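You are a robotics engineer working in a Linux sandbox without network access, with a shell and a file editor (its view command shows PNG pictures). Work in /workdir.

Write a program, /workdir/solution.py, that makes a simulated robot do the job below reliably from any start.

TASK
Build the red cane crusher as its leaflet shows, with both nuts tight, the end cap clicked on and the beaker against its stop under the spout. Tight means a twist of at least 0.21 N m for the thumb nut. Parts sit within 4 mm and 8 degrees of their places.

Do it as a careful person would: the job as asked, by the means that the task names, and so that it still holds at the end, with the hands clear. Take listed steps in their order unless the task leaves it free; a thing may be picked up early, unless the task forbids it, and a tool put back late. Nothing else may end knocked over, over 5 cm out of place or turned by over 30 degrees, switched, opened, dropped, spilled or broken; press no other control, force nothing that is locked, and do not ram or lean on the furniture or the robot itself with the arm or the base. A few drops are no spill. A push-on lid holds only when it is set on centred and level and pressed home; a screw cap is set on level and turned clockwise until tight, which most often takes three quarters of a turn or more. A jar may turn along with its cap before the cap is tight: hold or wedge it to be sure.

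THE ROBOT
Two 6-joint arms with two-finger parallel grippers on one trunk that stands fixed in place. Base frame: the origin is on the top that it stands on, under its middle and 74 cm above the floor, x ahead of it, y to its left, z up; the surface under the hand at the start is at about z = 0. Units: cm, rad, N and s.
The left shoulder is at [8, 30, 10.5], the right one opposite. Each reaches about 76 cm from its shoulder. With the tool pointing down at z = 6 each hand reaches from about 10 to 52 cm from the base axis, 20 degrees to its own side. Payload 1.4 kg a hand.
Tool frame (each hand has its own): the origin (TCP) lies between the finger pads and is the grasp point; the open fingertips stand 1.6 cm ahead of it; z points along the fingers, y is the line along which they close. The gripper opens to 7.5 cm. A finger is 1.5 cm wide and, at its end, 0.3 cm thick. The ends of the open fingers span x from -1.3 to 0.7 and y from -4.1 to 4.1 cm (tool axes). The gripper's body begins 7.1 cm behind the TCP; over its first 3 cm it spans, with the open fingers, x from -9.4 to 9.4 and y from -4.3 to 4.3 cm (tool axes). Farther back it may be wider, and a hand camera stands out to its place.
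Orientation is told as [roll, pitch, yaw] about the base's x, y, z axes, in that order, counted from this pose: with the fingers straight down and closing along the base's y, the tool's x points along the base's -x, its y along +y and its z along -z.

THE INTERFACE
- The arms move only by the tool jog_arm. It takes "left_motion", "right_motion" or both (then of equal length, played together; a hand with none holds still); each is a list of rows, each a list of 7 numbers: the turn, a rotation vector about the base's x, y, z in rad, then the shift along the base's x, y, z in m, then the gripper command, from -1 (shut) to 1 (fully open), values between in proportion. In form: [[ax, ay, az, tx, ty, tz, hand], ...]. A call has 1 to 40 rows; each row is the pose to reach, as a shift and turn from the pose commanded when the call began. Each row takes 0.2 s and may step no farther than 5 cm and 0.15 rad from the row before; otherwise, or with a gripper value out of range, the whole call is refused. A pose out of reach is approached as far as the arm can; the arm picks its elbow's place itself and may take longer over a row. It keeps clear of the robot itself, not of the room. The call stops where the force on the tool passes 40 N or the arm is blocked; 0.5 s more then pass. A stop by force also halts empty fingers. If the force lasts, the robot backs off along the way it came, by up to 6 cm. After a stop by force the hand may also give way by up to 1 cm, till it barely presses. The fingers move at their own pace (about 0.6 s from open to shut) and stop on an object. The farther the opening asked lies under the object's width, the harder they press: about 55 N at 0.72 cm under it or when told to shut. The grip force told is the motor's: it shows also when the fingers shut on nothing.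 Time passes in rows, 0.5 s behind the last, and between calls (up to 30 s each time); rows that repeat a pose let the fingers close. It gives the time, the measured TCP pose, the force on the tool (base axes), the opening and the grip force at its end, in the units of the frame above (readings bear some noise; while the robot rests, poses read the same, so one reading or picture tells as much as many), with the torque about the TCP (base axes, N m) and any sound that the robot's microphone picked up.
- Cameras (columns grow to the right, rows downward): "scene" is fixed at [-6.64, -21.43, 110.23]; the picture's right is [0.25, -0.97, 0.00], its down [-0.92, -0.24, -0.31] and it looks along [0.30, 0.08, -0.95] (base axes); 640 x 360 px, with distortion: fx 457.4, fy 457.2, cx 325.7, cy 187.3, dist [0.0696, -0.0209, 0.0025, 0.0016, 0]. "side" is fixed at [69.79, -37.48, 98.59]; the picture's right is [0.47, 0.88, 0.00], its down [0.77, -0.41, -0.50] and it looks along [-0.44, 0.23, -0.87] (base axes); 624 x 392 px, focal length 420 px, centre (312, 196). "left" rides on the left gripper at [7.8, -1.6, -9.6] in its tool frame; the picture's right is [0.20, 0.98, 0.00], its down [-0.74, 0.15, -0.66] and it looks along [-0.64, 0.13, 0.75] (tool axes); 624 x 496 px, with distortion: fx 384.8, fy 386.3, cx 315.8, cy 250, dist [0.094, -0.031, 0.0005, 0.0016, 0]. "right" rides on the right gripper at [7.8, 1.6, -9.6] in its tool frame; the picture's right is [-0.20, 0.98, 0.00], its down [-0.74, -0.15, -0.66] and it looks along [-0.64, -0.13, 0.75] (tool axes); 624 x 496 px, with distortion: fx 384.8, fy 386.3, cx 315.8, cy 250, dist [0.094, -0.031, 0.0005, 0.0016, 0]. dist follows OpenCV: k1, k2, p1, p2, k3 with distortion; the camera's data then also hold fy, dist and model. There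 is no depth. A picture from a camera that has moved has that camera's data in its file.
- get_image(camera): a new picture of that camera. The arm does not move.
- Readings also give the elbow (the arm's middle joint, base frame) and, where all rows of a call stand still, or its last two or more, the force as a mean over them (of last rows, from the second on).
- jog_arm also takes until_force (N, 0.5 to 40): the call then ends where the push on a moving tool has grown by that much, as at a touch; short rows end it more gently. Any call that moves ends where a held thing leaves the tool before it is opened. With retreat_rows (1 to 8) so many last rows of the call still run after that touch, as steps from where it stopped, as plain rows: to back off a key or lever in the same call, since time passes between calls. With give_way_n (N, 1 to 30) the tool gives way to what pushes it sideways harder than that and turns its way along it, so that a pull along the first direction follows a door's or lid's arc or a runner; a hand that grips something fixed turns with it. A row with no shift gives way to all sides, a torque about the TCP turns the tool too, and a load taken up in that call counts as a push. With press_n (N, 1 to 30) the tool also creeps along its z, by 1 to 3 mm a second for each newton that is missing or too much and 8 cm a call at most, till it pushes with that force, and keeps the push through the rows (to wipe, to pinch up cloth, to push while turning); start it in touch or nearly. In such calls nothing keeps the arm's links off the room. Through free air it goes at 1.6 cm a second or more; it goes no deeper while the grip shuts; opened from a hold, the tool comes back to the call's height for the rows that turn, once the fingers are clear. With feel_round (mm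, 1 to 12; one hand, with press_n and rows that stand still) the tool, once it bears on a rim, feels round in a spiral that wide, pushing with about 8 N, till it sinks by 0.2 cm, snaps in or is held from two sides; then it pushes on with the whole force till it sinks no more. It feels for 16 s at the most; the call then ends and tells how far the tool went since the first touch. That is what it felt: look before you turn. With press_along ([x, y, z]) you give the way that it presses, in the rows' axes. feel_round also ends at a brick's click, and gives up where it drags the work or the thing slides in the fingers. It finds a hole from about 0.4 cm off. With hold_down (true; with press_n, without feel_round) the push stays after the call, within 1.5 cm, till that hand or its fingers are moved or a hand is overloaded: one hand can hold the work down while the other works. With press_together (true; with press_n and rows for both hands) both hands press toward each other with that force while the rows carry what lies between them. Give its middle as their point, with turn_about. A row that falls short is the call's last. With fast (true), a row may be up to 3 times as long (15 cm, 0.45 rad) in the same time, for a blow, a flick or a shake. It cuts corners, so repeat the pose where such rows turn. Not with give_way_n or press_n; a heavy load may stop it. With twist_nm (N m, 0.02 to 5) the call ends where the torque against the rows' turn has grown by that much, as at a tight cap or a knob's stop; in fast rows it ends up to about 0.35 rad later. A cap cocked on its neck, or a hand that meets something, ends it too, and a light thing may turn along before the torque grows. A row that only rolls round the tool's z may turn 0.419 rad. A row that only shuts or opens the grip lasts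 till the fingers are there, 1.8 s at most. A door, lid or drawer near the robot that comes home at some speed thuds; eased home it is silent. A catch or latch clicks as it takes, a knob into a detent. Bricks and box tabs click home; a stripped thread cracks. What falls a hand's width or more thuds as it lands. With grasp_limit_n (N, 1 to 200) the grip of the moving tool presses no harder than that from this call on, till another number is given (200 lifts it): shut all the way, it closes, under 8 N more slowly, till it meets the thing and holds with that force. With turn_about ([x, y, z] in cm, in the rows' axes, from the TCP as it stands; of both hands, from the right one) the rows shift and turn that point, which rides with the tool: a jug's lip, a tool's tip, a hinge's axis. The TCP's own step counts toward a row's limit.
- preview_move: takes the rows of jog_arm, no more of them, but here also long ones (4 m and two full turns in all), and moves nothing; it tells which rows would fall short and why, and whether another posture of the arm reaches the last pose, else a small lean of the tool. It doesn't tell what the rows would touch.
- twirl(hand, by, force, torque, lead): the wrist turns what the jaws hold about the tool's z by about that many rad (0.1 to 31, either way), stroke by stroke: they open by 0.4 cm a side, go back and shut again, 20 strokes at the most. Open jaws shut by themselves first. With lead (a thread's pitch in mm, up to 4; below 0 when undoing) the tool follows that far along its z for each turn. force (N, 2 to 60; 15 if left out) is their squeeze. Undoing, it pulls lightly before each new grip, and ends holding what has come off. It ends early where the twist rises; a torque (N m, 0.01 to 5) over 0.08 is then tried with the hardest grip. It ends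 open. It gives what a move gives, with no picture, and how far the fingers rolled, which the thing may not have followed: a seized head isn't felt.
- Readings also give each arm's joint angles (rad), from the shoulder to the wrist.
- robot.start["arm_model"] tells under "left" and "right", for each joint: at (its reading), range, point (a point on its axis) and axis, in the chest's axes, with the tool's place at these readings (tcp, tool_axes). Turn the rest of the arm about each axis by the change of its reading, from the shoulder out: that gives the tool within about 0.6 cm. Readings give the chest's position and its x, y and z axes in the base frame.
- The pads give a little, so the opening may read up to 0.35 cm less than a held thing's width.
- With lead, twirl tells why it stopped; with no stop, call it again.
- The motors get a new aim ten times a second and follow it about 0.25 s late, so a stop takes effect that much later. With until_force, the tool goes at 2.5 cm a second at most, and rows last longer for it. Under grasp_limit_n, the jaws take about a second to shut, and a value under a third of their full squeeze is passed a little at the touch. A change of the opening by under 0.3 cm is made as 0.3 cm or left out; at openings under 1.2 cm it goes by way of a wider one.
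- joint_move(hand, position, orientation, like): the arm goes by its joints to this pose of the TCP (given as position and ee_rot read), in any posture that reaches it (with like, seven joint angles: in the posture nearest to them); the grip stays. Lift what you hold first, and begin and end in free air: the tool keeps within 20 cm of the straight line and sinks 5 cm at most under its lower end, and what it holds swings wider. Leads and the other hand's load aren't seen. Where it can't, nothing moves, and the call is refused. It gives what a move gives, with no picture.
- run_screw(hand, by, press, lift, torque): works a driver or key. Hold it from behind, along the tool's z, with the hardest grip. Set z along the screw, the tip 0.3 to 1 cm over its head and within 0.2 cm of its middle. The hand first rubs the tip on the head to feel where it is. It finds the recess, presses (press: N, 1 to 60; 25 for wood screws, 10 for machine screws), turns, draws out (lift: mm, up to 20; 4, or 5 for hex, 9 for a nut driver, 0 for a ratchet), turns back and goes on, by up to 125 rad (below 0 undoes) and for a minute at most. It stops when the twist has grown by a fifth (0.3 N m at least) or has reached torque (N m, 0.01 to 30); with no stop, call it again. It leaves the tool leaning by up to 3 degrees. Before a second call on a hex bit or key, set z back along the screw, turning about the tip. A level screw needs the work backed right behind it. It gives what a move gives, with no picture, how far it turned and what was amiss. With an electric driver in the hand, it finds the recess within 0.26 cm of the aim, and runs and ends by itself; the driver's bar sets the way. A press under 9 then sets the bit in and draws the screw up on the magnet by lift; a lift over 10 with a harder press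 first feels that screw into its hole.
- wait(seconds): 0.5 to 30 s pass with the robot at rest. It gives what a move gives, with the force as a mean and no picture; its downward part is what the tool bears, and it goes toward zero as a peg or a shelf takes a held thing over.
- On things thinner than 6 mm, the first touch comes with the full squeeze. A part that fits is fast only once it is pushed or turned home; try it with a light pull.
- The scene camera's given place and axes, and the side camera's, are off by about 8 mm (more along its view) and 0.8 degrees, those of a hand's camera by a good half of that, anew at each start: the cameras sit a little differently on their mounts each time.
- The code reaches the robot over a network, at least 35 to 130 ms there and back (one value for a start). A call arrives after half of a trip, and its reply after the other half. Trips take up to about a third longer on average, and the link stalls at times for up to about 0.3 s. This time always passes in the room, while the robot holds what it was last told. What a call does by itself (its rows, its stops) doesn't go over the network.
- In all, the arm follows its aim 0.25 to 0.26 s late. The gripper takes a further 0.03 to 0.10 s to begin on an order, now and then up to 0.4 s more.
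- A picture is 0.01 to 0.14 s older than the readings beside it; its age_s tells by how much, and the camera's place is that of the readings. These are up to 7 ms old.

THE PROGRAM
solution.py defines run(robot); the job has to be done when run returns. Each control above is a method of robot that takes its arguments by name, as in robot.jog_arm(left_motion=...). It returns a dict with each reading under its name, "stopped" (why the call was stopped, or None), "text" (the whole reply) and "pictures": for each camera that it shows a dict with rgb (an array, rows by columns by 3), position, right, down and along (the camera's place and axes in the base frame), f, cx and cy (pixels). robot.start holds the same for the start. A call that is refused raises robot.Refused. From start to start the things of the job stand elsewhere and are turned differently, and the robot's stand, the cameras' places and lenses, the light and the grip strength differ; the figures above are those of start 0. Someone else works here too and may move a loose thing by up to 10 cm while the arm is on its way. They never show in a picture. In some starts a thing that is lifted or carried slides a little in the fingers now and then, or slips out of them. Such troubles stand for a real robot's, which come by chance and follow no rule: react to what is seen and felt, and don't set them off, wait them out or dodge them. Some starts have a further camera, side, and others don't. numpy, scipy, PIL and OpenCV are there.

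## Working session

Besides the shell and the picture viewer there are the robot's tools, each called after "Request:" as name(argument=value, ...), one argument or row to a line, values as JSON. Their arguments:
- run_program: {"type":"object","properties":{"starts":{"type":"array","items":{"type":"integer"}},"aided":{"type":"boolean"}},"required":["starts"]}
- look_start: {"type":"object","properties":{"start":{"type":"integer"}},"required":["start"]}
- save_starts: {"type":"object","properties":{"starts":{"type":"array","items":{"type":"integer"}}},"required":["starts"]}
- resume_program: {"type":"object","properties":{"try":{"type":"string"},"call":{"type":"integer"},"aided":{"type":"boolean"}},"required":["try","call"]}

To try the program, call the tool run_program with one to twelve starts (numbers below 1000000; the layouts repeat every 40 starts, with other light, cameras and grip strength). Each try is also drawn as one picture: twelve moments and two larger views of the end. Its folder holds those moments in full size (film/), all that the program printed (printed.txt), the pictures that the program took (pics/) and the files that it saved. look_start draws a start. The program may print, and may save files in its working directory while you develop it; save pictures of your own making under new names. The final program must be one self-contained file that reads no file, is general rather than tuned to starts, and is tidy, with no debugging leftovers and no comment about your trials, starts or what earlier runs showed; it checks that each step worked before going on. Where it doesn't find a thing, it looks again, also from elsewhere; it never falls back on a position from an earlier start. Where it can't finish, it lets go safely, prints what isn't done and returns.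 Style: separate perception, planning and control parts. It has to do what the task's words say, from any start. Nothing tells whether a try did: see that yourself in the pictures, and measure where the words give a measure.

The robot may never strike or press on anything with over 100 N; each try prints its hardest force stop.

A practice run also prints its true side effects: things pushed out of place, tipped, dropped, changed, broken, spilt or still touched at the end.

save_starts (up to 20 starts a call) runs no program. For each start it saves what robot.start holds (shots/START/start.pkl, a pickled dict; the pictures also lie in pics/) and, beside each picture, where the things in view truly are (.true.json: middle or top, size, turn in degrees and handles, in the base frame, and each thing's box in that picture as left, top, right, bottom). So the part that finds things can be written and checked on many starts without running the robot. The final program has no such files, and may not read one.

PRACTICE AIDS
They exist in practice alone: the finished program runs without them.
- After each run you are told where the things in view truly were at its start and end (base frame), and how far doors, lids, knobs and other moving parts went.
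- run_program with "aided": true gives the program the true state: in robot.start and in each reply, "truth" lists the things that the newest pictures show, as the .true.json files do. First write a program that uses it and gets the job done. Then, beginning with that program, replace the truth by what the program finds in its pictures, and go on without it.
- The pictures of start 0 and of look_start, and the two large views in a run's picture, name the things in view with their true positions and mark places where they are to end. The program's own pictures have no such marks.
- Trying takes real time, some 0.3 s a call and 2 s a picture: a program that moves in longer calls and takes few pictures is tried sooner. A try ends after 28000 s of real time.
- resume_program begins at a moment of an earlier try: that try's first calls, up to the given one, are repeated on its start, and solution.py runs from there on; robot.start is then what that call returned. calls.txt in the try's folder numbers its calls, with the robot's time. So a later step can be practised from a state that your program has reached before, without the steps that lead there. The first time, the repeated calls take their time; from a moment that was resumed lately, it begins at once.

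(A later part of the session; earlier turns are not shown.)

```bash
cd /workdir; cat src/h_plan.py
```

```text
LEANS = np.arange(-180, 180, 7.5) * DEG
SLOPE = 0.04
LEG_EFFORT = 3.0
GRAZE = 0.3


@functools.cache
def holds_for(kind, grip):
    """The tool's poses in a part's frame for a grip, by lean and by turn about its axis, and which of them keep the
    rest of the hand off the part."""
    down = np.c_[np.sin(LEANS), 0 * LEANS, np.cos(LEANS)]
    contact = np.tile([np.interp(grip.depth, (0, 1), (-0.3, 0.15)), 0, grip.depth], (len(LEANS), 1))
    if grip.past:
        ahead = down * np.sign(down[:, 2:]) * (np.abs(down[:, 2:]) > 0.2)
        farthest = (([[0.75, 0, FINGER_TIP], [-0.35, 0, FINGER_TIP]] - contact[0]) @ ahead.T).max(0)
        contact += ahead * (farthest - np.where(down[:, 2] > 0, *grip.past))[:, None]
    leaning = pose(axes=rot_about(Y, -LEANS) @ TOOL_DOWN) @ pose(-contact)
    holds = pose(grip.point) @ spin(np.arange(grip.turns) * 2 * np.pi / grip.turns) @ leaning[:, None]
    balls = np.r_[hand_balls("left", grip.width + 0.1), hand_balls("right", grip.width + 0.1)]
    points = carry(holds if kind.fold == 1 else holds[:, :1], balls[:, :3])
    gaps = np.min([solid.distance(points) for solid in kind.shape.rough], 0) - balls[:, 3]
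    return holds, np.broadcast_to((gaps > np.where(balls[:, 2] < -6.6, 0.2, 0.0)).all(-1), holds.shape[:2])


def closing_balls(hand, width):
    """The balls of a hand that is about to shut on a width, with those of its fingertips once it has."""
    shut = hand_balls(hand, width)
    return np.r_[hand_balls(hand, min(width + 0.7, FULL_OPENING)), shut[shut[:, 2] > 0]]


def edge_on(kind, holds):
    """The effort that it adds to holds if the hand's camera sees the plate edge on from them."""
    heights = carry(holds, [(7.8, 0, -9.6), (7.8, 0, -14.0)])[..., 2] - 0.4
    return 1.5 * ramp(-np.abs(heights), -3, -1).sum(-1) * (kind is PLATE)


@functools.cache
def passing_efforts(kind):
    """The effort of passing a flat part from each hold of either hand to each hold of the other."""
    balls = hand_balls("left", 0.0)
    balls = np.r_[balls[np.unique(np.round(balls[:, [0, 2]] / 2.2), axis=0, return_index=True)[1]], balls[:3]]
    holds, possible = (np.concatenate([holds_for(kind, grip)[k].reshape(-1, *shape) for grip in kind.grips])
                       for k, shape in enumerate([(4, 4), ()]))
    own = np.repeat([grip.effort / 2 + 1.5 * kind.mass * abs(grip.point[0]) for grip in kind.grips], 2 * len(LEANS))
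    own += edge_on(kind, holds)
    places, gaps = carry(holds[possible], balls[:, :3])[..., ::2], np.zeros((len(holds), len(holds)))
    for row, mine in zip(np.flatnonzero(possible), places):
        apart = cdist(places.reshape(-1, 2), mine).reshape(len(places), len(balls), -1)
        gaps[row, possible] = (apart - balls[:, 3] - balls[:, 3:]).min((1, 2))
    efforts = np.where(gaps > 3.8, LEG_EFFORT + own + own[:, None] + 1.5 * ramp(-gaps, -6, -3.8), np.inf)
    return np.block([[efforts + np.inf, efforts], [efforts, efforts + np.inf]])


def levelled(kind, at):
    """A round part's pose, turned about its axis so that its y is level."""
    return at if kind.fold == 1 else at @ spin(np.arctan2(at[2, 1], at[2, 0]))


def posture_efforts(space, tools, shifts):
    """How awkward it is to take tool poses, each at all the shifts; infinite where it cannot be done."""
    q = np.array([space.arm.joints_for(shifted(tools, shift)) for shift in shifts])
    room = space.arm.room(q).min(0)
    gaps = np.where(room > 0.018, 1.5, -9.0)
    for postures in q:
        free = gaps > -GRAZE
        gaps[free] = np.minimum(gaps[free], space.clearance(postures[free], 1.5, SLOPE))
    stretch = norm((tools[:, :3, 3] - space.arm.foot()[:3, 3])[:, :2]) / 60
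    blind = ramp(tools[:, 2, :3] @ space.arm.mount()[:3, 2], -0.45, 0.0)
    tight = 0.7 * np.exp(-gaps / 0.4) - 30 * np.minimum(gaps, 0)
    failed = sum(4 * np.exp(-(travel_between(q[-1], bad) / 0.4) ** 2) for bad in space.arm.failed_in)
    efforts = 0.08 / np.maximum(room, 0.01) + 0.6 * (1 + tools[:, 2, 2]) + 0.5 * stretch ** 2 + 1.5 * blind
    return np.where(gaps > -GRAZE, efforts + tight + failed, np.inf)


def way_in(scene, seat):
    """The shifts from a seat at which its part is let go, is half way, and waits before the first gate."""
    out = scene.base.frame.at[:3, :3] @ seat.out
    return np.outer((seat.drop, (seat.drop + seat.gates[0]) / 2, seat.gates[0] + 0.8), out)


def way_off(scene, part):
    """The shift that frees a part from where it lies, be that under something or in the way into a seat."""
    base, at = scene.base.frame.at, part.frame.world()
    for seat in SEATS:
        along, across = seat.offset(inverse(base) @ at)
        if seat.kind is part.kind and across < 0.7 and -0.5 < along < seat.gates[0]:
            return base[:3, :3] @ seat.out * (seat.gates[0] + 0.8 - along)
    shifts = np.r_[[0 * Z, 2.5 * Z], 2.5 * heading(np.arange(12) * np.pi / 6) + 1.2 * Z]
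    middles = carry(at, part.kind.balls[:, :3]) + shifts[:, None]
    gaps = np.min([solid.distance(middles) - part.kind.balls[:, 3] for solid in scene.walls()], (0, 2))
    return shifts[1 if gaps[1] > min(gaps[0] - 0.1, 0.3) else 1 + gaps[1:].argmax()]


@dataclass
class Leg:
    """One move of a part by one hand: into its seat, to the other hand for the leg `then`, along the table by the shift
    `drag`, or onto the table, where `rest` holds the poses in which it is let go and in which it then lies."""
    part: Part
    hand: str
    grip: Grip
    hold: np.ndarray
    rest: tuple = None
    effort: float = 0.0
    then: object = None
    drag: np.ndarray = None


class Handling:
    """Plans how a part gets to its seat: by which hand and grip, and where it is set down and gripped anew."""

    def __init__(self, arms, scene, part):
        self.scene, self.part, self.kind = scene, part, part.kind
        self.solids, self.start = scene.solids([part]), levelled(part.kind, part.frame.world())
        self.spaces = {(hand, grip): Space(arms[hand], closing_balls(hand, grip.width), self.solids)
                       for hand in HANDS for grip in self.kind.grips}

    def efforts(self, at, shifts):
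        """For each hand and grip, the effort of each hold on the part in a pose, and when shifted from there."""
        found = {}
        for (hand, grip), space in self.spaces.items():
            holds, possible = holds_for(self.kind, grip)
            tools = at @ holds
            ends = carry(tools, [[9, 0, -10.7], [-9.4, 0, -7]])[..., 2]
            possible = possible & (ends.min(-1) > 1) & (tools[..., 2, 2] < 0.2) & (np.abs(tools[..., 2, 1]) < 0.5)
            lever = np.cross(carry(at, self.kind.centre) - carry(at, grip.point), Z)
            strain = 0.098 * self.kind.mass * np.abs(tools[..., :3, 1] @ lever)
            swing = 15 * strain + 8 * ramp(strain, 0.06, 0.11) * (self.kind is not PLATE)
            found[hand, grip] = np.where(possible, grip.effort / 2 + swing + edge_on(self.kind, holds), np.inf)
            found[hand, grip][possible] += posture_efforts(space, tools[possible], shifts)
        return found

    def _merged(self, efforts):
        """Efforts in one row; a round part's holds that differ only by their turn count as one."""
        return np.concatenate([each.ravel() if self.kind.fold == 1 else each.min(1) for each in efforts.values()])

    def _with_leeway(self, efforts):
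        """Efforts that allow for a part which comes to lie a little differently in the fingers."""
        if self.kind.fold != 1:
            turned = ndimage.maximum_filter1d(efforts, 3, 1, mode="wrap")
            efforts = turned if self.kind is GEAR else (efforts + np.minimum(turned, efforts + 6)) / 2
        leant = ndimage.maximum_filter1d(efforts, 3, 0, mode="wrap")
        return (2 * efforts + np.minimum(leant, efforts + 3)) / 3

    def first_leg(self, seat):
        taking = self.efforts(self.start, (0 * Z, way_off(self.scene, self.part)))
        direct = self.efforts(self.scene.base.frame.at @ pose(seat.place), way_in(self.scene, seat))
        direct = self._merged({key: self._with_leeway(each) for key, each in direct.items()})
        take = self._merged(taking)
        if np.isinf(take).all() or np.isinf(direct).all():
            raise Trouble(f"no hand can take the {self.kind.name} " + ("there" if np.isinf(direct).all() else "up"))
        if self.kind is PLATE:
            return self._passes(taking, direct)
        onward, rests, via = direct, [None], np.zeros(len(direct), int)
        if (take + onward).min() > take.min() + direct.min() + LEG_EFFORT + 1.5:
            rests, puts, takes = zip((None, onward + np.inf, onward + np.inf), *self._rests())
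            puts, takes, later = np.array(puts), np.array(takes), direct
            for _ in range(3):
                by_rest = puts + (takes + later).min(1, keepdims=True) + LEG_EFFORT
                later = np.minimum(later, by_rest.min(0))
            via = np.where(by_rest.min(0) < onward, by_rest.argmin(0), 0)
            onward = np.minimum(onward, by_rest.min(0))
        best = int(np.argmin(take + onward))
        if np.isinf(take[best] + onward[best]):
            raise Trouble(f"no way to bring the {self.kind.name} to its seat")
        log("plan", self.kind.name, round(take[best], 1), round(onward[best], 1))
        return self._leg(taking, best, rests[via[best]], take[best] + onward[best])

    def _passes(self, taking, direct):
        """The first of the legs by which the part best goes from hand to hand till it is held as its seat asks."""
        passing, later = passing_efforts(self.kind), [direct]
        for _ in range(3):
            later.append(np.minimum(direct, (passing + later[-1]).min(1)))
        efforts = self._merged(taking) + later.pop()
        if np.isinf(efforts).all():
            raise Trouble(f"no way to bring the {self.kind.name} to its seat")
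        index = efforts.argmin()
        first = last = self._leg(taking, index, None, efforts.min())
        while later and (passing[index] + later[-1]).min() < direct[index]:
            index = (passing[index] + later.pop()).argmin()
            last.then = self._leg(taking, index, None, 0.0)
            last = last.then
        return first

    def _leg(self, taking, best, rest, effort):
        """The leg that begins with the hold at an index of the merged efforts."""
        for (hand, grip), efforts in taking.items():
            if best < (efforts.size if self.kind.fold == 1 else len(efforts)):
                index = np.unravel_index(best, efforts.shape) if self.kind.fold == 1 else (best, efforts[best].argmin())
                hold = inverse(self.part.frame.world()) @ self.start @ holds_for(self.kind, grip)[0][index]
                return Leg(self.part, hand, grip, hold, rest, effort)
            best -= efforts.size if self.kind.fold == 1 else len(efforts)

    def turning_leg(self, poses):
        """The leg in whose hold the part is best turned through poses, with as long a lever as may be."""
        each = [self.efforts(at, [0 * Z]) for at in poses]
        taking = {(hand, grip): sum(efforts[hand, grip] for efforts in each) + 60 / (1 + abs(grip.point[0]))
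                  for hand, grip in self.spaces}
        if np.isinf(self._merged(taking)).all():
            raise Trouble(f"no hand can turn the {self.kind.name}")
        return self._leg(taking, self._merged(taking).argmin(), None, 0.0)

    def dragging_leg(self):
        """A leg that draws a lying roll by one of its ends a little way towards the robot."""
        axis, balls = self.start[:3, 2], self.kind.balls
        shift = -4.5 * np.sign(axis[0]) * axis + 0.1 * Z
        middles = carry(self.start, balls[:, :3]) + shift
        free = abs(axis[0]) > 0.5 and all(np.all(solid.distance(middles) > 0.5 * balls[:, 3]) for solid in self.solids)
        taking = {(hand, grip): efforts + (0 if free and grip.width < 2 else np.inf)
                  for (hand, grip), efforts in self.efforts(self.start, (0 * Z, shift)).items()}
        leg = self._leg(taking, self._merged(taking).argmin(), None, self._merged(taking).min())
        leg.drag = shift
        return leg

    def grabbing_leg(self):
        """A leg that takes a small part across any of its sides, to set it down in the open."""
        yaws, leans, rolls, rises = lattice(np.arange(36) * np.pi / 18, LEANS[15:34], (-0.2, 0, 0.2), (0, 0.3, 0.6)).T
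        axes, middle = rot_about(Z, yaws) @ rot_about(Y, leans) @ rot_about(X, rolls) @ TOOL_DOWN, self.part.middle()
        corners, tools = carry(self.start, self.kind.corners), pose(middle - 0.9 * axes[..., 2], axes)
        tools[:, 2, 3] += rises
        widths = 2 * np.abs((corners - middle) @ axes[..., 1].T).max(0)
        legs = []
        for hand in HANDS:
            space = Space(self.spaces[hand, self.kind.grips[0]].arm, hand_balls(hand, widths.max() + 0.3), self.solids)
            efforts = posture_efforts(space, tools, (0 * Z, way_off(self.scene, self.part)))
            efforts += 2 * widths + 4 * rises + 3 * np.abs(rolls) + 20
            k = efforts.argmin()
            grip = Grip(self.kind.shape.middle, widths[k] + 0.1, slack=widths[k] - 1.3)
            legs.append(Leg(self.part, hand, grip, inverse(self.part.frame.world()) @ tools[k], None, efforts[k]))
        return min(legs, key=lambda leg: leg.effort)

    def _rests(self):
        """The part's rests on the table, each with the efforts to let it go there and to take it up again."""
        for let_go, lying in rests_for(self.scene, self.part):
            falls = not np.allclose(let_go, lying)
            put = self._merged(self.efforts(let_go, [0.1 * Z]))
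            take = self._merged(self.efforts(lying, [0.1 * Z])) if falls else put
            yield (let_go, lying), put + 0.3 + 0.5 * falls + 0.3 * (lying[2, 2] < 0.99), take + 0.3


def plan_leg(arms, scene, seat):
    """The first leg of the easiest way to fill a seat."""
    legs, trouble = [], Lost(f"no {seat.kind.name} is to be found")
    for part in sorted(scene.loose(seat.kind),
                       key=lambda each: norm(each.middle() - scene.base.middle()) - 99 * each.frame.at[2, 2]):
        if not any(leg.effort < 4.5 for leg in legs):
            handling = Handling(arms, scene, part)
            try:
                legs.append(handling.first_leg(seat))
            except Trouble as latest:
                trouble = latest
            if part.kind.shape.size < 3 and all(leg.effort > 20 for leg in legs):
                legs.append(handling.grabbing_leg())
            if part.kind in ROLLS and all(leg.effort > 20 for leg in legs):
                legs.append(handling.dragging_leg())
    if all(np.isinf(leg.effort) for leg in legs):
        raise trouble
    return min(legs, key=lambda leg: leg.effort)


def rests_for(scene, part):
    """Poses in which a part may be let go on the table, each with the pose in which it then lies."""
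    kind, tall = part.kind, standing(scene.solids([part]) + GUARDED)
    axis = X if kind.fold == 1 else Y
    for spot in free_spots(scene, tall, 8 if kind.fold == 1 else 5):
        for tilts, angle in itertools.product(kind.puts, np.arange(8) * np.pi / 4):
            if tilts[0] or not angle or kind.fold == 1:
                turns = [rot_about(Z, angle) @ rot_about(axis, tilt * DEG) for tilt in tilts]
                rest = [kind.resting(turn, spot, spot[2] + 0.05) for turn in turns]
                corners = spot + 1.08 * (carry(rest[0], kind.corners) - spot)
                inside = carry(rest[0], kind.balls[:, :3])
                if (min((solid.distance(inside) - kind.balls[:, 3]).min() for solid in tall) > 1.4
                        and (kind.fold != 1 or np.abs(scene.ground(corners) - spot[2]).max() < 0.3)):
                    yield rest


def topples_for(scene, part, rng):
    """Like the rests, but with the part turned anyhow; those from which it topples least come first."""
    kind, turns = part.kind, Rotation.random(400, rng).as_matrix()
    heights = turns[:, 2] @ kind.centre - (kind.corners @ turns[:, 2].T).min(0)
    spots = free_spots(scene, standing(scene.solids([part]) + GUARDED), 4)
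    for turn, spot in zip(turns[np.argsort(heights)], itertools.cycle(spots)):
        if kind is not PLATE or turn[2, 2] > 0.5:
            yield kind.resting(turn, spot, spot[2] + 0.05), kind.resting(rot_about(X, 30 * DEG), spot, spot[2])


def standing(solids):
    """The solids that stand out above the boards."""
    return [solid for solid in solids if solid.at[2, 3] + solid.half @ np.abs(solid.at[2, :3]) > 1.5]


def free_spots(scene, tall, count):
    """Level places on the table with room for a hand round them, well apart from each other."""
    y = scene.base.frame.at[1, 3]
    points = Chart((12, 46), (y - 50, y + 52), 2.0).points(0.0).reshape(-1, 3)
    room = np.min([solid.distance(points + z * Z) for solid in tall for z in (1.5, 7)], 0)
    near = np.array([norm(points[:, :2] - (6, 30 * side)) for side in (1, -1)])
    merit = np.minimum(room, 11) - 0.25 * np.abs(near - 36).min(0) - 0.1 * np.maximum(near.max(0) - 50, 0)
    spots = []
    for k in np.argsort(-merit):
        if len(spots) < count and room[k] > 3.5 and all(norm(points[k, :2] - spot[:2]) > 11 for spot in spots):
            levels = scene.levels(points[k], 3.2)
            if len(levels) == 1:
                spots.append(np.r_[points[k, :2], levels])
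    return spots


def follows(kind, before, after, point):
    """The motion of a part from one pose to another, a round one's turn about its axis left out."""
    if kind.fold == 1:
        return after @ inverse(before)
    start = carry(before, point)
    return shifted(turn_about(start, rot_onto(before[:3, 2], after[:3, 2])), carry(after, point) - start)


def meeting_pose(spaces, holds, rng):
    """A part's pose in free air in which both hands can take their holds on it, and draw back from them."""
    def rooms(poses):
        return np.min([space.arm.room(space.arm.joints_for(poses @ holds[hand])) for hand, space in spaces.items()], 0)

    poses = pose(rng.uniform((18, -28, 10), (42, 28, 38), (60000, 3)), Rotation.random(60000, rng).as_matrix())
    for _ in range(2):
        poses = poses[np.argsort(-rooms(poses))[:400]]
        poses = np.r_[poses, nudged(poses.repeat(8, 0), rng.normal(0, [0.12] * 3 + [2] * 3, (3200, 6)))]
    poses = rng.permutation(poses[rooms(poses) > 0.15])[:800]
    efforts, q = np.zeros(len(poses)), {}
    for hand, space in spaces.items():
        q[hand] = space.arm.joints_for(poses @ holds[hand])
        efforts += 2 * ramp(-space.clearance(q[hand]), -4, -1.5)
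        efforts += sum(posture_efforts(space, poses @ holds[hand] @ pose(-back * Z), [0 * Z]) for back in (0, 5)) / 2
    left, right = (spaces[hand].arm for hand in HANDS)
    for k in np.argsort(efforts)[:40]:
        beside = right.balls(q["right"][k], hand_balls("right", FULL_OPENING))
        if efforts[k] < 12 and Space(left, hand_balls("left", FULL_OPENING), [], beside).clearance(q["left"][k]) > 0.7:
            log("meeting", len(poses), efforts[k], poses[k][:3, 3], poses[k][:3, 2])
            return poses[k]
    raise Trouble("the hands find no place to meet")


def side_views(space, lens, worker, points, eye, screens, present, rng):
    """The postures from which an arm's camera best sees points, across the line of sight from another eye."""
    middle = points.mean(0)
    q = np.r_[[present], view_postures(space, middle[None], (14, 42), rng, 150)]
    merits = []
    for posture in q:
        picture = imagined(space, lens, posture, worker)
        near = points + 1.2 * unit(picture.eye() - points)
        seen = picture.shows(near, 50, 0.1)
        seen[seen] = unhidden(near[seen], picture.eye(), screens)
        ray = picture.eye() - middle
        across = norm(np.cross(unit(ray), unit(eye - middle))) * ramp(unit(ray)[2], -0.1, 0.3)
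        merits.append(seen.mean() ** 2 * (0.2 + across) / max(norm(ray), 18))
    merits[0] *= 1.4 * (space.clearance(present)[0] > 1.5)
    log("side view", np.max(merits) * 18, int(np.argmax(merits)))
    return [q[k] for k in np.argsort(merits)[:-4:-1] if merits[k] > 0.002]


def longest_stroke(space, at):
    """The tool's poses, in clockwise order, of the longest turn that an arm can give a nut; and its effort."""
    holds, possible = holds_for(NUT, NUT.grips[0])
    turns, best = spin(-np.arange(48) * np.pi / 24), (np.inf, None)
    for hold in holds[possible[:, 0] & (np.abs(LEANS) < 1.1), 0]:
        tools = at @ turns @ hold
        efforts = np.tile(posture_efforts(space, tools, [0 * Z, 0.4 * Z]), 2)
        for count in range(3, 18):
            sums = np.convolve(efforts, np.ones(count), "valid")[:48] / count + 25 / count
            if sums.min() < best[0]:
                best = sums.min(), tools[(sums.argmin() + np.arange(count)) % 48]
    return best


def best_pose(arm, solids, in_tool, opening, poses, shifts):
    """The one of a held part's poses that the arm takes with the least effort, also when shifted from there."""
    space = Space(arm, hand_balls(arm.hand, min(opening + 0.6, FULL_OPENING)), solids)
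    for short in (0.0, 0.15, 0.3):
        efforts = posture_efforts(space, poses @ inverse(in_tool), [shifts[0] + short * unit(shifts[-1]), *shifts[1:]])
        if np.isfinite(efforts).any():
            return poses[efforts.argmin()]
    raise Trouble(f"the {arm.hand} hand cannot bring the part there as it holds it")
```

```bash
cd /workdir; ./lg.sh 037_start61 10 12 '^(peck|slide|measure|  v0|off|to go|side|hold)' 230 | head -90; cat src/h_path.py
```

```text
LEG 10 bush left [49.36 26.57 0.86] -142.5 (0, 0, 0.45) True None 9.69
sighted bush [0.28 0.32 0.02] 0.59
sighted bush [-0.1 0.01 0.05] 0.54
at grasp [0.02 0.02 0.09]
closed bush -0.92 0.0
TROUBLE the fingers did not get the bush
miss right [0.19 -0.3 0.1 0.18 0.24 0.03] [0.9, 0.4, 2.1]
inspect [49.55 26.89 1.2] 3 3 bush 123.01 0.79
inspect [48.44 25.95 0.8] 5 5 bush 276.67 0.95
ok bush [48.33 26.09 0.85] 277 0.95 180
plan bush 2.0 8.0
LEG 10 bush left [48.33 26.09 0.85] -142.5 (0, 0, 0.45) True None 9.98
sighted bush [-0.04 -0.04 -0.01] 0.73
sighted bush [0.02 0.13 0.04] 0.68
at grasp [0.21 -0.09 -0.13]
closed bush 0.42 53.3
closed bush -0.18 45.4
put [-0. -0.16 -0.09]
inspect [28. 28.23 2.38] 3 3 bush 153.51 0.9
ok bush [28.25 28.85 2.28] 154 0.9 71
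plan bush 0.5 2.5
LEG 10 bush left [28.25 28.85 2.28] 45.0 (0, 0, 1.4) False None 3.06
sighted bush [-0.01 0.09 -0.07] 0.62
sighted bush [0.02 0.01 -0.05] 0.62
at grasp [0.01 -0.01 -0.08]
closed bush -0.29 53.4
VERIFY bush 0.71 111.18 [-0.01 0.06 0.1] [0.11 0.53] 116.67
== checkpoint 555 s11 t=1232 cpu=249
real 1629
LEG 11 bush right [13.39 28.66 0.85] 149.5 [0. 0. 0.85] False None 30.19
sighted bush [-0.3 0. 0.05] 0.86
sighted bush [0.03 -0.05 0.06] 0.89
 ! 561 jog_arm [('right hand out of reach, approached as far as the arm can', 'row 1 (row 1: the arm would meet the other arm; short by 0.6 cm and 0.0 rad)')]
TROUBLE the right arm stopped on its way (right hand out of reach, approached as far as the arm can)
LEG 11 bush right [13.12 28.62 0.96] 149.44 [0. 0. 0.85] False None 34.94
sighted bush [-0.02 0.03 -0.01] 0.87
sighted bush [0.07 0.02 0.2] 0.93
 ! 574 jog_arm [('right hand out of reach, approached as far as the arm can', 'row 1 (row 1: the arm would meet the other arm; short by 0.6 cm and 0.0 rad)')]
TROUBLE the right arm stopped on its way (right hand out of reach, approached as far as the arm can)
 ! 575 jog_arm [('left hand out of reach, approached as far as the arm can', 'row 14 (row 14: the arm would meet the other arm; short by 0.5 cm and 0.052 rad)')]
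miss right [0.48 -0.42 0.25 -0.02 0.1 0.41] [2.3, 4.4, -0.3]
TRUE UP right [0.13 -0.07 0.15 0.01 0.05 0.28]
LEG 11 bush right [13.17 28.66 1.15] 149.48 [0. 0. 0.85] False None 40.05
sighted bush [-0.08 -0.02 -0.13] 0.86
sighted bush [0.09 -0.01 -0.01] 0.91
 ! 590 jog_arm [('right hand out of reach, approached as far as the arm can', 'row 1 (row 1: the arm would meet the other arm; short by 0.6 cm and 0.0 rad)')]
TROUBLE the right arm stopped on its way (right hand out of reach, approached as far as the arm can)
 ! 591 jog_arm [('left hand out of reach, approached as far as the arm can', 'row 3 (row 3: the arm would meet the other arm; short by 0.6 cm and 0.017 rad)')]
LEG 11 bush right [13.17 28.63 1.01] 149.61 [0. 0. 0.85] False None 41.45
sighted bush [-0.09 0.01 -0.06] 0.85
sighted bush [0.03 -0. 0.04] 0.88
 ! 603 jog_arm [('right hand out of reach, approached as far as the arm can', 'row 1 (row 1: the arm would meet the other arm; short by 0.7 cm and 0.0 rad)')]
TROUBLE the right arm stopped on its way (right hand out of reach, approached as far as the arm can)
TRUE UP right [0.02 -0. 0.13 -0.13 0.02 0.18]
LEG 11 bush right [13.11 28.63 1.] 149.48 [0. 0. 0.85] False None 46.27
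sighted bush [-0.05 0.01 0.02] 0.86
sighted bush [0.04 -0.05 0.] 0.9
 ! 618 jog_arm [('right hand out of reach, approached as far as the arm can', 'row 1 (row 1: the arm would meet the other arm; short by 0.7 cm and 0.0 rad)')]
TROUBLE the right arm stopped on its way (right hand out of reach, approached as far as the arm can)
 ! 619 jog_arm [('left hand out of reach, approached as far as the arm can', 'row 3 (row 3: the arm would meet the other arm; short by 0.6 cm and 0.0 rad)')]
miss right [0.69 -0.18 0.44 -0.03 0.21 0.23] [2.1, 4.6, 1.3]
plan bush 12.0 10.6
LEG 11 bush right [13.11 28.6 1.02] 150.0 (0, 0, 1.4) True None 22.57
sighted bush [0.04 0.07 -0.03] 0.84
sighted bush [0.02 0.03 0.1] 0.91
 ! 630 jog_arm [('right hand out of reach, approached as far as the arm can', 'row 2 (row 2: the arm would meet the other arm; short by 0.7 cm and 0.0 rad)')]
TROUBLE the right arm stopped on its way (right hand out of reach, approached as far as the arm can)
miss right [0.82 -0.05 0.24 -0.06 0.04 0.38] [3.0, 6.2, 0.2]
miss right [0.41 0.17 0.49 0.07 0.02 0.38] [0.1, 1.0, 0.0]
TRUE UP right [0.2 -0.03 0.12 0.03 0.03 0.38]
LEG 11 bush right [13.17 28.69 1.09] 149.34 [0. 0. 0.85] False None 51.82
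sighted bush [-0.06 -0.03 -0.05] 0.85
sighted bush [0. -0.04 -0.03] 0.9
 ! 644 jog_arm [('right hand out of reach, approached as far as the arm can', 'row 1 (row 1: the arm would meet the other arm; short by 0.5 cm and 0.0 rad)')]
TROUBLE the right arm stopped on its way (right hand out of reach, approached as far as the arm can)
miss right [0.63 -0.21 0.35 -0.03 -0.02 0.59] [1.8, 3.1, 0.1]
miss right [0.17 -0.19 0.38 -0.14 -0.02 0.5] [0.3, 1.3, -1.6]
miss right [0.06 -0.18 0.68 -0.07 -0.06 0.36] [0.8, 2.4, 1.9]
TRUE UP right [0.09 -0.1 0.19 -0.07 -0.02 0.5]
LEG 11 bush right [13.11 28.62 1.] 149.47 [0. 0. 0.85] False None 54.77
sighted bush [-0.01 0.01 0.02] 0.86
sighted bush [-0. -0.02 -0.02] 0.88
 ! 660 jog_arm [('right hand out of reach, approached as far as the arm can', 'row 1 (row 1: the arm would meet the other arm; short by 0.7 cm and 0.0 rad)')]
TROUBLE the right arm stopped on its way (right hand out of reach, approached as far as the arm can)
miss right [0.34 0.15 0.56 -0.15 -0.28 0.27] [1.9, 3.4, -0.4]
miss right [0.36 0.03 0.6 -0.14 -0.19 0.19] [-2.4, -2.3, -0.6]
TRUE UP right [0.17 0.02 0.28 -0.14 -0.19 0.21]
LEG 11 bush right [13.09 28.62 1.] 149.31 [0. 0. 0.85] False None 58.62
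sighted bush [0.01 0. -0.02] 0.86
sighted bush [0.02 0. 0.01] 0.88
# ======================================================================================================================
# Planning
# ======================================================================================================================

def least_gaps(middles, radii, others, sizes):
    """For each posture, the least gap between its balls and other balls; worked out in blocks, to spare memory."""
    own, gaps = dot(middles, middles)[..., None], []
    for part in np.array_split(np.arange(len(sizes)), min(own.size * len(sizes) // 200000 + 1, len(sizes))):
        some = others[..., part, :]
        apart = own + dot(some, some)[..., None, :] - 2 * middles @ np.swapaxes(some, -1, -2)
        gaps.append((np.sqrt(np.maximum(apart, 0)) - radii[:, None] - sizes[part]).min((1, 2)))
    return np.min(gaps, 0)


class Space:
    """What one arm, with the balls that ride on its tool, has to keep clear of."""

    def __init__(self, arm, riding, solids, other_arm=(np.full((1, 3), 999.0), np.ones(1)), floor=0.0):
        self.arm, self.riding, self.other_arm, self.floor = arm, riding, other_arm, floor
        solids = list(solids) + GUARDED
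        self.at, self.half = np.array([s.at for s in solids]), np.array([s.half for s in solids])
        self.round = np.array([s.round for s in solids])
        self.is_trunk = np.arange(len(solids)) >= len(solids) - len(GUARDED)
        cells = np.unique(np.floor(riding[:, :3] / 7 + 0.5), axis=0, return_inverse=True)[1].ravel()
        ends = len(riding) + np.cumsum([0] + [len(LINK_BALLS[link]) for link in (3, 2, 1)])
        self.groups = [np.flatnonzero(cells == k) for k in range(cells.max() + 1)]
        self.groups += [np.arange(a, b) for a, b in zip(ends, ends[1:])]

    def _distances(self, points, which):
        p = np.abs((points - self.at[which, None, :3, 3]) @ self.at[which, :3, :3])
        is_round = self.round[which, None]
        d = np.stack([np.where(is_round, np.hypot(p[..., 0], p[..., 1]), p[..., 0]),
                      np.where(is_round, -99, p[..., 1]), p[..., 2]], -1) - self.half[which, None]
        return norm(np.maximum(d, 0)) + np.minimum(d.max(-1), 0)

    def clearance(self, q, enough=4.0, slope=0.0):
        """The least gap in each posture, told up to `enough`. The robot's own parts count as larger than they are.
        With a slope, gaps count the less the farther from the fingertips they lie."""
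        q = np.atleast_2d(q)
        gap = np.full(len(q), -9.0)
        valid = self.arm.room(q) > 0
        if valid.any():
            gap[valid] = np.concatenate([self._gaps(part, enough, slope)
                                         for part in np.array_split(q[valid], valid.sum() // 300 + 1)])
        return gap

    def _gaps(self, q, enough, slope):
        points, radii = self.arm.balls(q, self.riding)
        far = np.r_[norm(self.riding[:, :3]), np.full(len(radii) - len(self.riding), 30.0)]
        radii = radii + slope * np.maximum(far - 2.5, 0)
        wrist, upper, shy = self.groups[-3], self.groups[-1], self.arm.shy
        hand = np.arange(wrist[-1] + 1)
        gap = np.minimum(enough, (points[:, hand, 2] - radii[hand]).min(1) - self.floor)
        for group in self.groups:
            middles = points[:, group].mean(1)
            reach = (norm(points[0, group] - middles[0]) + radii[group]).max()
            pad = (1.2 + shy[BODY]) * (self.is_trunk & self.round)
            near = self._distances(middles, slice(None)) - pad[:, None] < reach + gap
            which, posture = np.nonzero(near & ~(self.is_trunk & (group is upper))[:, None])
            found = self._distances(points[posture[:, None], group], which) - radii[group]
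            np.minimum.at(gap, posture, found.min(1) - pad[which])
        large = np.flatnonzero(radii > 0.45)
        lower = large[large <= wrist[-1]]
        from_upper_arm = least_gaps(points[:, lower], radii[lower], points[:, upper], radii[upper]) - 1.4 - shy[BODY]
        from_other_arm = least_gaps(points[:, large], radii[large], *self.other_arm) - 2.8 - shy[OTHER_ARM]
        gap = np.min([gap, from_upper_arm, from_other_arm], 0)
        ahead = dot(points[:, wrist].mean(1) - self.arm.foot()[:3, 3], heading(-self.arm.side * q[:, 0]))
        return np.where(ahead > 11.5, gap, -9.0)

    def line_is_free(self, a, b, margin):
        sweep = np.abs(b - a) @ [50, 45, 40, 24, 17, 13]
        share = np.linspace(0, 1, int(sweep / 2.5) + 2)[:, None]
        return all(self.clearance(a + (b - a) * part, margin + 0.1).min() >= margin
                   for part in (share[len(share) // 8::4], share) if len(part))

    def way_out(self, q, wanted, rng):
        """Postures that lead from a tight place to one with a `wanted` gap, in short moves that come no nearer."""
        way, gap = [q], self.clearance(q)[0]
        for _ in range(5):
            if gap >= wanted:
                break
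            tool = self.arm.tool(way[-1])
            plain = unit([Z, Z - tool[:3, 2], -tool[:3, 2]])
            shifts = unit(np.r_[plain, plain, plain, plain[rng.integers(3, size=51)] + rng.normal(0, 0.7, (51, 3))])
            shifts *= np.r_[np.repeat((2.0, 4.5, 7.5), 3), rng.uniform(1, 7, 51)][:, None]
            turns = rng.normal(0, 0.07, (60, 3)) * (np.arange(60) >= 30)[:, None]
            ends = self.arm.joints_for(nudged(tool, np.c_[turns, shifts]))
            ends = ends[self.arm.room(ends) > 0.02]
            along = way[-1] + (ends - way[-1]) * np.array([0.07, 0.2, 0.35, 0.5, 0.65, 0.8, 1])[:, None, None]
            gaps = self.clearance(along.reshape(-1, 6), wanted + 0.3).reshape(7, -1)
            merit = gaps.mean(0) + gaps[-1] - 2 * travel_between(ends, way[-1])
            usable = np.flatnonzero((gaps.min(0) > min(gap - 0.03, 0.8 * gap)) & (gaps[-1] > gap + 0.1))
            if len(usable):
                best = usable[(merit + 3 * np.minimum(gaps.min(0) - gap, 0))[usable].argmax()]
                way, gap = way + [ends[best]], gaps[-1, best]
        return way

    def path(self, start, goal, rng):
        """Postures from start to goal between which the joints may go straight."""
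        ends = self.clearance(np.array([start, goal])).min()
        for margin in (2.2, 1.3, 0.6):
            least = min(margin, ends - 0.1)
            if least < margin and margin > 1.5 and ends > 1.4:
                continue
            if self.line_is_free(start, goal, least):
                return [start, goal]
            way = self._grow(start, goal, least, rng)
            if way:
                return self._shorten(way, least)
        raise Trouble(f"no free way for the {self.arm.hand} arm")

    def low_way(self, start, goal, rng, count=700):
        """Postures from start to goal that keep a load low for as much of the way as they can, or None."""
        margin = min(1.8, self.clearance([start, goal]).min() - 0.1)
        ends, shares = self.arm.tool(np.array([start, goal]))[:, :3, 3], rng.random((count, 1))
        tools = self.arm.tool(start + (goal - start) * np.clip(shares + rng.normal(0, 0.2, (count, 1)), 0, 1))
        tools[:, :3, 3] = ends[0] + (ends[1] - ends[0]) * shares + rng.normal(0, 4, (count, 3))
        tools[:, 2, 3] = ends[:, 2].min() + (np.ptp(ends[:, 2]) + 8) * rng.random(count) ** 2
        q = self.arm.joints_for(tools)
        q = np.r_[[start, goal], q[self.clearance(q, margin + 1) > margin + 0.5][:160]]
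        heights = np.maximum(self.arm.tool((q + q[:, None]) / 2)[..., 2, 3] - ends[:, 2].min(), 0) + 2
        risks = (travel_between(q, q[:, None]) ** 1.25 + 0.12) * heights
        is_free = functools.cache(lambda a, b: self.line_is_free(q[a], q[b], margin))
        for _ in range(200):
            onward, way = dijkstra(risks, indices=1, return_predecessors=True)[1], [0]
            while way[-1] != 1 and onward[way[-1]] >= 0:
                way.append(onward[way[-1]])
            blocked = [edge for edge in zip(way, way[1:]) if not is_free(*edge)]
            if not blocked:
                return list(q[way]) if way[-1] == 1 else None
            for edge in blocked:
                risks[edge] = risks[edge[::-1]] = 0
        return None

    def _grow(self, start, goal, margin, rng):
        weights = np.array([2.0, 2.0, 1.7, 1.0, 0.7, 0.4])
        trees = [([start], [-1]), ([goal], [-1])]
        for _ in range(12):
            samples = start + (goal - start) * rng.uniform(-0.1, 1.1, (40, 1)) + rng.normal(0, 0.3, (40, 6))
            samples[:, 1:4] -= rng.uniform(0, 1, (40, 1)) * [0.3, 0.45, 0.0]
            for sample in samples[self.clearance(samples) > margin + 0.5][:14]:
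                joined = []
                for nodes, parents in trees:
                    for k in np.argsort(norm((np.array(nodes) - sample) * weights))[:2]:
                        if self.line_is_free(nodes[k], sample, margin):
                            nodes.append(sample)
                            parents.append(k)
                            joined.append(len(nodes) - 1)
                            break
                if len(joined) == 2:
                    halves = [[], []]
                    for half, (nodes, parents), k in zip(halves, trees, joined):
                        while k >= 0:
                            half.append(nodes[k])
                            k = parents[k]
                    return halves[0][::-1] + halves[1][1:]
        return None

    def _shorten(self, way, margin):
        k = 1
        while k < len(way) - 1:
            if self.line_is_free(way[k - 1], way[k + 1], margin):
                del way[k]
                continue
            middle = (way[k - 1] + way[k + 1]) / 2
            for share in (0.6, 0.3):
                tried = way[k] + share * (middle - way[k])
                if all(self.line_is_free(tried, way[k + d], margin) for d in (-1, 1)):
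                    way[k] = tried
                    break
            k += 1
        return way


def travel_between(a, b):
    return norm((a - b) * [2.0, 2.0, 1.7, 1.0, 0.7, 0.5])


def view_postures(space, points, distances, rng, count):
    """Free postures, drawn at random, in which the arm's camera looks at one of the points past the fingers."""
    arm, many = space.arm, 60 * count
    turns = rng.uniform([-np.pi, -1.5, -0.5], [np.pi, 0.8, 0.5], (many, 3))
    axes = rot_about(Z, turns[:, 0]) @ rot_about(Y, turns[:, 1]) @ rot_about(X, turns[:, 2]) @ TOOL_DOWN
    rays = unit(rng.uniform([-0.2, -0.36, 1], [0.2, -0.1, 1], (many, 3))) @ arm.mount()[:3, :3].T
    sights = rays * rng.uniform(*distances, (many, 1)) + arm.mount()[:3, 3]
    q = arm.joints_for(pose(points[rng.integers(len(points), size=many)] - (axes @ sights[..., None])[..., 0], axes))
    q = q[arm.room(q) > 0.07][:6 * count]
    return q[space.clearance(q) > 2.3][:count]


def imagined(space, lens, posture, other_arm):
    """The picture, but for its pixels, that an arm's camera would take in a posture."""
    arm = space.arm
    balls = arm.balls(posture, space.riding), other_arm
    return Picture(lens, arm.hand, posture, Frame(arm.tool(posture) @ arm.mount(), None), balls)


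def plan_views(space, lens, points, count, distances, rng, screens, earlier, tries):
    """Postures from which the arm's camera sees the points well, each from another side than the views before it.
    `earlier` are pictures that were taken already."""
    q = view_postures(space, points, distances, rng, tries)

    def sighting(picture):
        rays = picture.eye() - points
        seen = picture.shows(points, 25, 0.4)
        seen[seen] = unhidden(points[seen], picture.eye(), screens)
        steep = np.clip(unit(rays)[:, 2] / 0.6, 0.15, 1)
        return seen * steep * np.minimum(1, 1.3 * distances[0] / norm(rays)) ** 1.5, unit(rays)

    if not len(q):
        return []
    quality, rays = (np.array(column) for column in zip(*[sighting(imagined(space, lens, posture, space.other_arm))
                                                         for posture in q]))
    known, chosen = np.zeros_like(quality), []
    taken = [sighting(picture) for picture in earlier]
    for _ in range(count):
        for good, ray in taken:
            known += good * (0.7 + 3 * np.exp((dot(rays, ray) - 1) / 0.08))
        merit = (quality / (1 + known) ** 1.5).mean(1)
        if merit.max() <= 0:
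            break
        chosen.append(q[merit.argmax()])
        taken = [(quality[merit.argmax()], rays[merit.argmax()])]
    return chosen


def in_short_order(start, postures):
    ordered, left = [start], list(postures)
    while left:
        ordered.append(left.pop(int(np.argmin(travel_between(np.array(left), ordered[-1])))))
    return ordered[1:]
```

```bash
cd /workdir; grep -n -E "beaker|TROUBLE|^LEG" runs/037_start56/log.txt | cut -c1-130 | head -90
```

```text
34:inspect [ 50.19 -21.96   2.3 ] 71 3 beaker -3.02 0.37
36:inspect [ 7.29 21.93  3.3 ] 77 3 beaker 185.62 0.8
37:ok beaker [ 7.73 20.97  2.62] 186 0.8 92
44:LEG 0 bush right [43.64 10.69  2.02] 30.0 (0, 0, 1.4) False None 2.68
64:LEG 1 bush right [20.92 22.34  2.03] 30.0 (0, 0, 1.4) False None 2.56
66:TROUBLE the bush is not where it was
72:LEG 1 bush right [21.12 14.51  2.03] 22.5 (0, 0, 1.4) False None 1.77
91:ABSENT beaker [ 7.73 20.97  2.62]
92:inspect [ 7.73 20.97  1.2 ] 3 3 beaker 180.78 0.82
93:ok beaker [ 9.74 22.45  2.84] 181 0.82 39
95:LEG 2 bush right [30.66 25.    2.03] 37.5 (0, 0, 1.4) False None 3.76
115:LEG 3 long roll right [17.47  6.66  8.36] 22.5 (0, 0, 9.3) False None 2.22
134:ABSENT beaker [ 9.74 22.45  2.84]
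136:inspect [ 9.74 22.45  1.2 ] 3 3 beaker 147.03 0.77
137:inspect [ 6.93 22.3   2.3 ] 9 4 beaker 128.43 0.64
138:inspect [ 0.   31.54  3.3 ] 9 3 beaker 16.51 0.5
139:inspect [10.56 32.2   3.3 ] 9 3 beaker 33.76 0.56
142:ok beaker [22.94 -7.76  4.02] 248 0.9 0
145:LEG 4 short roll right [30.09  8.51  3.32] 52.5 (0, 0, 6.4) False None 7.44
165:LEG 5 short roll left [32.71 -3.26  3.03] -127.5 (0, 0, 5.0) True None 10.53
167:TROUBLE the short roll is not where it was
173:LEG 5 short roll left [32.62 -3.77  2.28] 82.5 (0, 0, 5.6) False None 16.05
193:LEG 6 sleeve right [ 35.29 -55.43   5.34] 45.0 (0, 0, 6.6) False None 4.15
219:LEG 7 sleeve right [ 35.55 -61.25   5.35] 37.5 (0, 0, 6.6) False None 2.94
243:LEG 8 top plate right [ 42.48 -49.87   2.59] -7.5 (0, 0, 0.4) False None 12.12
293:TROUBLE the top plate does not sit well
296:LEG 8 top plate left [ 33.17 -17.43  17.47] 75.0 (-3, 0, 0.4) False None 7.28
338:LEG 9 bush left [36.02 27.3   1.26] 75.0 (0, 0, 1.4) False None 6.64
363:LEG 10 bush left [24.79 16.3   2.04] 135.0 (0, 0, 0.45) True None 9.33
374:LEG 10 bush right [31.57  6.32  2.28] 37.5 (0, 0, 1.4) False None 2.97
396:LEG 11 bush left [47.05 28.84  0.85] -142.5 (0, 0, 0.45) True None 9.74
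406:LEG 11 bush left [25.73 16.68  2.28] 60.0 (0, 0, 1.4) False None 3.37
431:LEG 12 thumb nut right [ 18.81 -37.45   1.96] 30.0 (0, 0, 1.0) False None 2.01
487:LEG 13 thumb nut right [ 17.02 -49.73   1.47] 60.0 (0, 0, 1.0) False None 2.58
531:LEG 14 gear right [ 28.05 -41.13   2.2 ] 37.5 (0, 0, 1.6) False None 2.82
554:LEG 15 gear right [ 28.44 -49.66   2.2 ] 30.0 (0, 0, 1.6) False None 1.91
581:LEG 16 gear right [ 28.86 -58.19   2.2 ] 30.0 (0, 0, 1.6) False None 2.09
613:LEG 17 crank right [ 34.95 -47.26   4.5 ] 37.5 (0, 0, 1.3) False None 5.57
654:LEG 18 end cap right [ 21.34 -62.16   1.85] 37.5 (0, 0, 0.75) False None 3.34
687:plan beaker 0.4 0.5
688:LEG 19 beaker right [22.94 -7.76  4.02] -37.5 (0, 0, 3.4) False None 0.87
689:sighted beaker [-0.06  0.3  -0.17] 0.61
690:sighted beaker [ 0.07 -0.    0.05] 0.56
692:closed beaker -0.15 29.3
709:VERIFY beaker 0.54 200.04 [-0.12  0.12 -0.04] [ 1.71 -1.04] 64.23
```

```bash
cd /workdir; grep -l preview_move tmp/*.py dev/*.py; cat $(grep -l preview_move tmp/*.py | tail -1); ls runs/034* runs/035*; head -c 1500 runs/035*/log.txt; cat tmp/q34.py; grep -n "def by_a_foot" -A6 src/f_find.py; grep -n "def accept" -A14 src/f_find.py; grep -n "def has_room" -A14 src/f_find.py; grep -n by_a_foot src/*.py
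```

```text
tmp/e12.py
tmp/e9.py
def run(robot):
    import re
    D=Driver(robot);A=D.drawn;rng=np.random.default_rng(int(abs(robot.start['left_position'][0])*1000));out=[]
    home={h:D.read(h) for h in HANDS}
    def rows(h,q):
        r=step_between(A[h].tool(home[h]),A[h].tool(q));return np.c_[r[:,:3],r[:,3:]/100,np.ones(len(r))].tolist()
    def sample(h,n):
        q=rng.uniform(JOINT_LOW+.03,JOINT_HIGH-.03,(n,6));t=A[h].tool(q)
        return q[(t[:,2,3]>1)&(t[:,2,3]<45)&(t[:,0,3]>-3)&(t[:,2,2]<.5)&(norm(A[h].joints_for(t)-q)<1e-3)]
    def ask(Q):
        try: r=robot.preview_move(**{h+'_motion':rows(h,q) for h,q in Q.items()})
        except robot.Refused as e: return 'refused '+str(e)
        return r['text']
    t0=time.time()
    for k in range(1000):
        if time.time()-t0>420: break
        h=HANDS[k%2];o=OTHER[h];pair=k%4>1
        if pair:
            so=Space(A[o],hand_balls(o,7.5),[],A[h].balls(PARK,hand_balls(h,7.5)));c=sample(o,300);t=A[o].tool(c)[:,:3,3];c=c[(np.abs(t[:,1])<22)&(t[:,0]>12)&(t[:,0]<48)&(t[:,2]<35)];c=c[so.clearance(c,5)>4]
            if not len(c): continue
            qo=c[0];other=A[o].balls(qo,hand_balls(o,7.5))
        else: qo=home[o];other=A[o].balls(qo,hand_balls(o,7.5))
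        s=Space(A[h],hand_balls(h,7.5),[],other,floor=-9);alone=Space(A[h],hand_balls(h,7.5),[],floor=-9)
        c=sample(h,600);g=s.clearance(c,5);ga=alone.clearance(c,5);c=c[(g<-1.5)&(g>-6)&((ga>4) if pair else (ga<-1.5))]
        if not len(c): continue
        goal=c[0];near=goal+rng.normal(0,.22,(200,6));near=near[(s.clearance(near,6)>5)&(A[h].room(near)>.05)]
        if not len(near): continue
        near=near[travel_between(near,goal).argmin()]
        try: way=np.array(s.path(home[h] if not pair else PARK,near,rng))
        except Trouble: continue
        def along(way,n):
            d=np.r_[0,np.cumsum(travel_between(way[1:],way[:-1])+1e-6)];u=np.linspace(0,d[-1],n+1)[1:];return np.stack([np.interp(u,d,way[:,j]) for j in range(6)],1)
        if pair: Q={h:np.r_[along(np.array([home[h],PARK]),4),[PARK]*5,along(way,11),np.linspace(near,goal,21)[1:]],o:np.r_[[home[o]]*4,np.linspace(home[o],qo,6)[1:],[qo]*31]}
        else: Q={h:np.r_[along(way,15),np.linspace(near,goal,26)[1:]]}
        text=ask(Q);out.append((h,Q,home,text))
        if len(out)<5: print(pair,text[:420].replace('\n','|'))
    pickle.dump(out,open('guard.pkl','wb'));print(len(out))
runs/034_start12:
calls.txt
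film
film.png
log.txt
pics
prev.pkl
printed.txt
solution.py

runs/035_start12:
calls.txt
film
film.png
log.txt
pics
prev.pkl
printed.txt
solution.py
exec(open('dev/fake.py').read().split("if __name__")[0])
for s in (12,11):
  W=fake(s)
  for seat in SEATS[:19]: force(W,seat)
  seat=SEATS[19];part=W.scene.loose(BEAKER)[0]
  at=W.scene.base.frame.at@pose(seat.place);sh=way_in(W.scene,seat);solids=W.scene.solids([part])
  for hand in HANDS:
    space=Space(W.arms[hand],hand_balls(hand,1.2),solids)
    az,lean,flip=lattice(np.arange(24)*15*DEG,np.arange(-75,76,7.5)*DEG,[0,np.pi]).T
    T=at@spin(az)@pose((0,2.45,4.0))@spin(flip)@pose(axes=rot_about(Y,-lean)@TOOL_DOWN)@pose((-.15,0,-1.1))
    q=np.array([space.arm.joints_for(shifted(T,x)) for x in sh]);ok=space.arm.room(q).min(0)>.018
    g=np.min([space.clearance(p[ok],1.5,SLOPE) for p in q],0);g0=np.min([space.clearance(p[ok],1.5) for p in q],0)
    for k in np.argsort(-g)[:6]: print(s,hand,'gap %.2f %.2f az %.0f lean %.0f'%(g[k],g0[k],az[ok][k]/DEG,lean[ok][k]/DEG),T[ok][k][:3,2],T[ok][k][:3,0],'room %.2f'%space.arm.room(q[:,ok][:,k]).min())
425:def by_a_foot(point):
426-    """Whether a point lies where the bolts of an arm's foot may pass for parts."""
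427-    return min(solid.distance(point * [1, 1, 0]) for solid in FOOT_PLATES) < 2
428-
429-
430-def spots_in(scene, pictures, xs, ys, on_crusher=False):
431-    """Places that show a sign of a part, the clearest first, as (sign, point)."""
463:def accept(scene, match, fit, evidence):
464-    """Adds a match's part to the scene if it is good enough and has room there."""
465-    part = match.part
466-    if match.fit > fit and match.evidence > evidence and has_room(scene, part):
467-        part.frame = Frame(grounded(scene, part.kind, part.frame.at), doubt(3 * DEG, 0.2))
468-        scene.parts.append(part)
469-        log("ok", part.kind.name, part.middle(), round(match.evidence), match.fit, round(np.arccos(0.999999 * part.frame.at[2, 2]) / DEG))
470-        return True
471-    return False
472-
473-
474-def find_plain_parts(scene, pictures, xs, ys, on_crusher=False):
475-    """Adds the missing parts that pictures of a zone show beyond doubt. Returns the spots at which others may lie."""
476-    spots = spots_in(scene, pictures, xs, ys, on_crusher)
477-    for sign, spot in spots[:80]:
452:def has_room(scene, part):
453-    """Whether such a part is missing, and nothing known stands where it does."""
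454-    inside = carry(part.frame.at, part.kind.balls[:, :3])
455-    x, y, z = carry(inverse(scene.stands[0][1].at) @ part.frame.at, part.kind.corners).T
456-    return (part.kind in scene.missing() and inside[:, 2].min() > 0 and scene.is_open(part.middle(), True)
457-            and not np.any((x > z * np.tan(CARD_LEAN) + 0.3) & (np.abs(y) < 21))
458-            and all(solid.distance(inside).min() > -0.1 for solid in scene.walls() + scene.floors(2.5))
459-            and all(solid.distance(part.middle()) > 0.5 and np.all(solid.distance(inside) > 0.5 * part.kind.balls[:, 3])
460-                    for other in scene.parts for solid in other.solids()))
461-
462-
463-def accept(scene, match, fit, evidence):
464-    """Adds a match's part to the scene if it is good enough and has room there."""
465-    part = match.part
466-    if match.fit > fit and match.evidence > evidence and has_room(scene, part):
src/f_find.py:425:def by_a_foot(point):
src/f_find.py:440:                trust = 0.3 if sign != "brass" and by_a_foot(point) else 1.0
src/j_scout.py:118:            if has_room(scene, match.part) and not by_a_foot(match.part.middle()):
```

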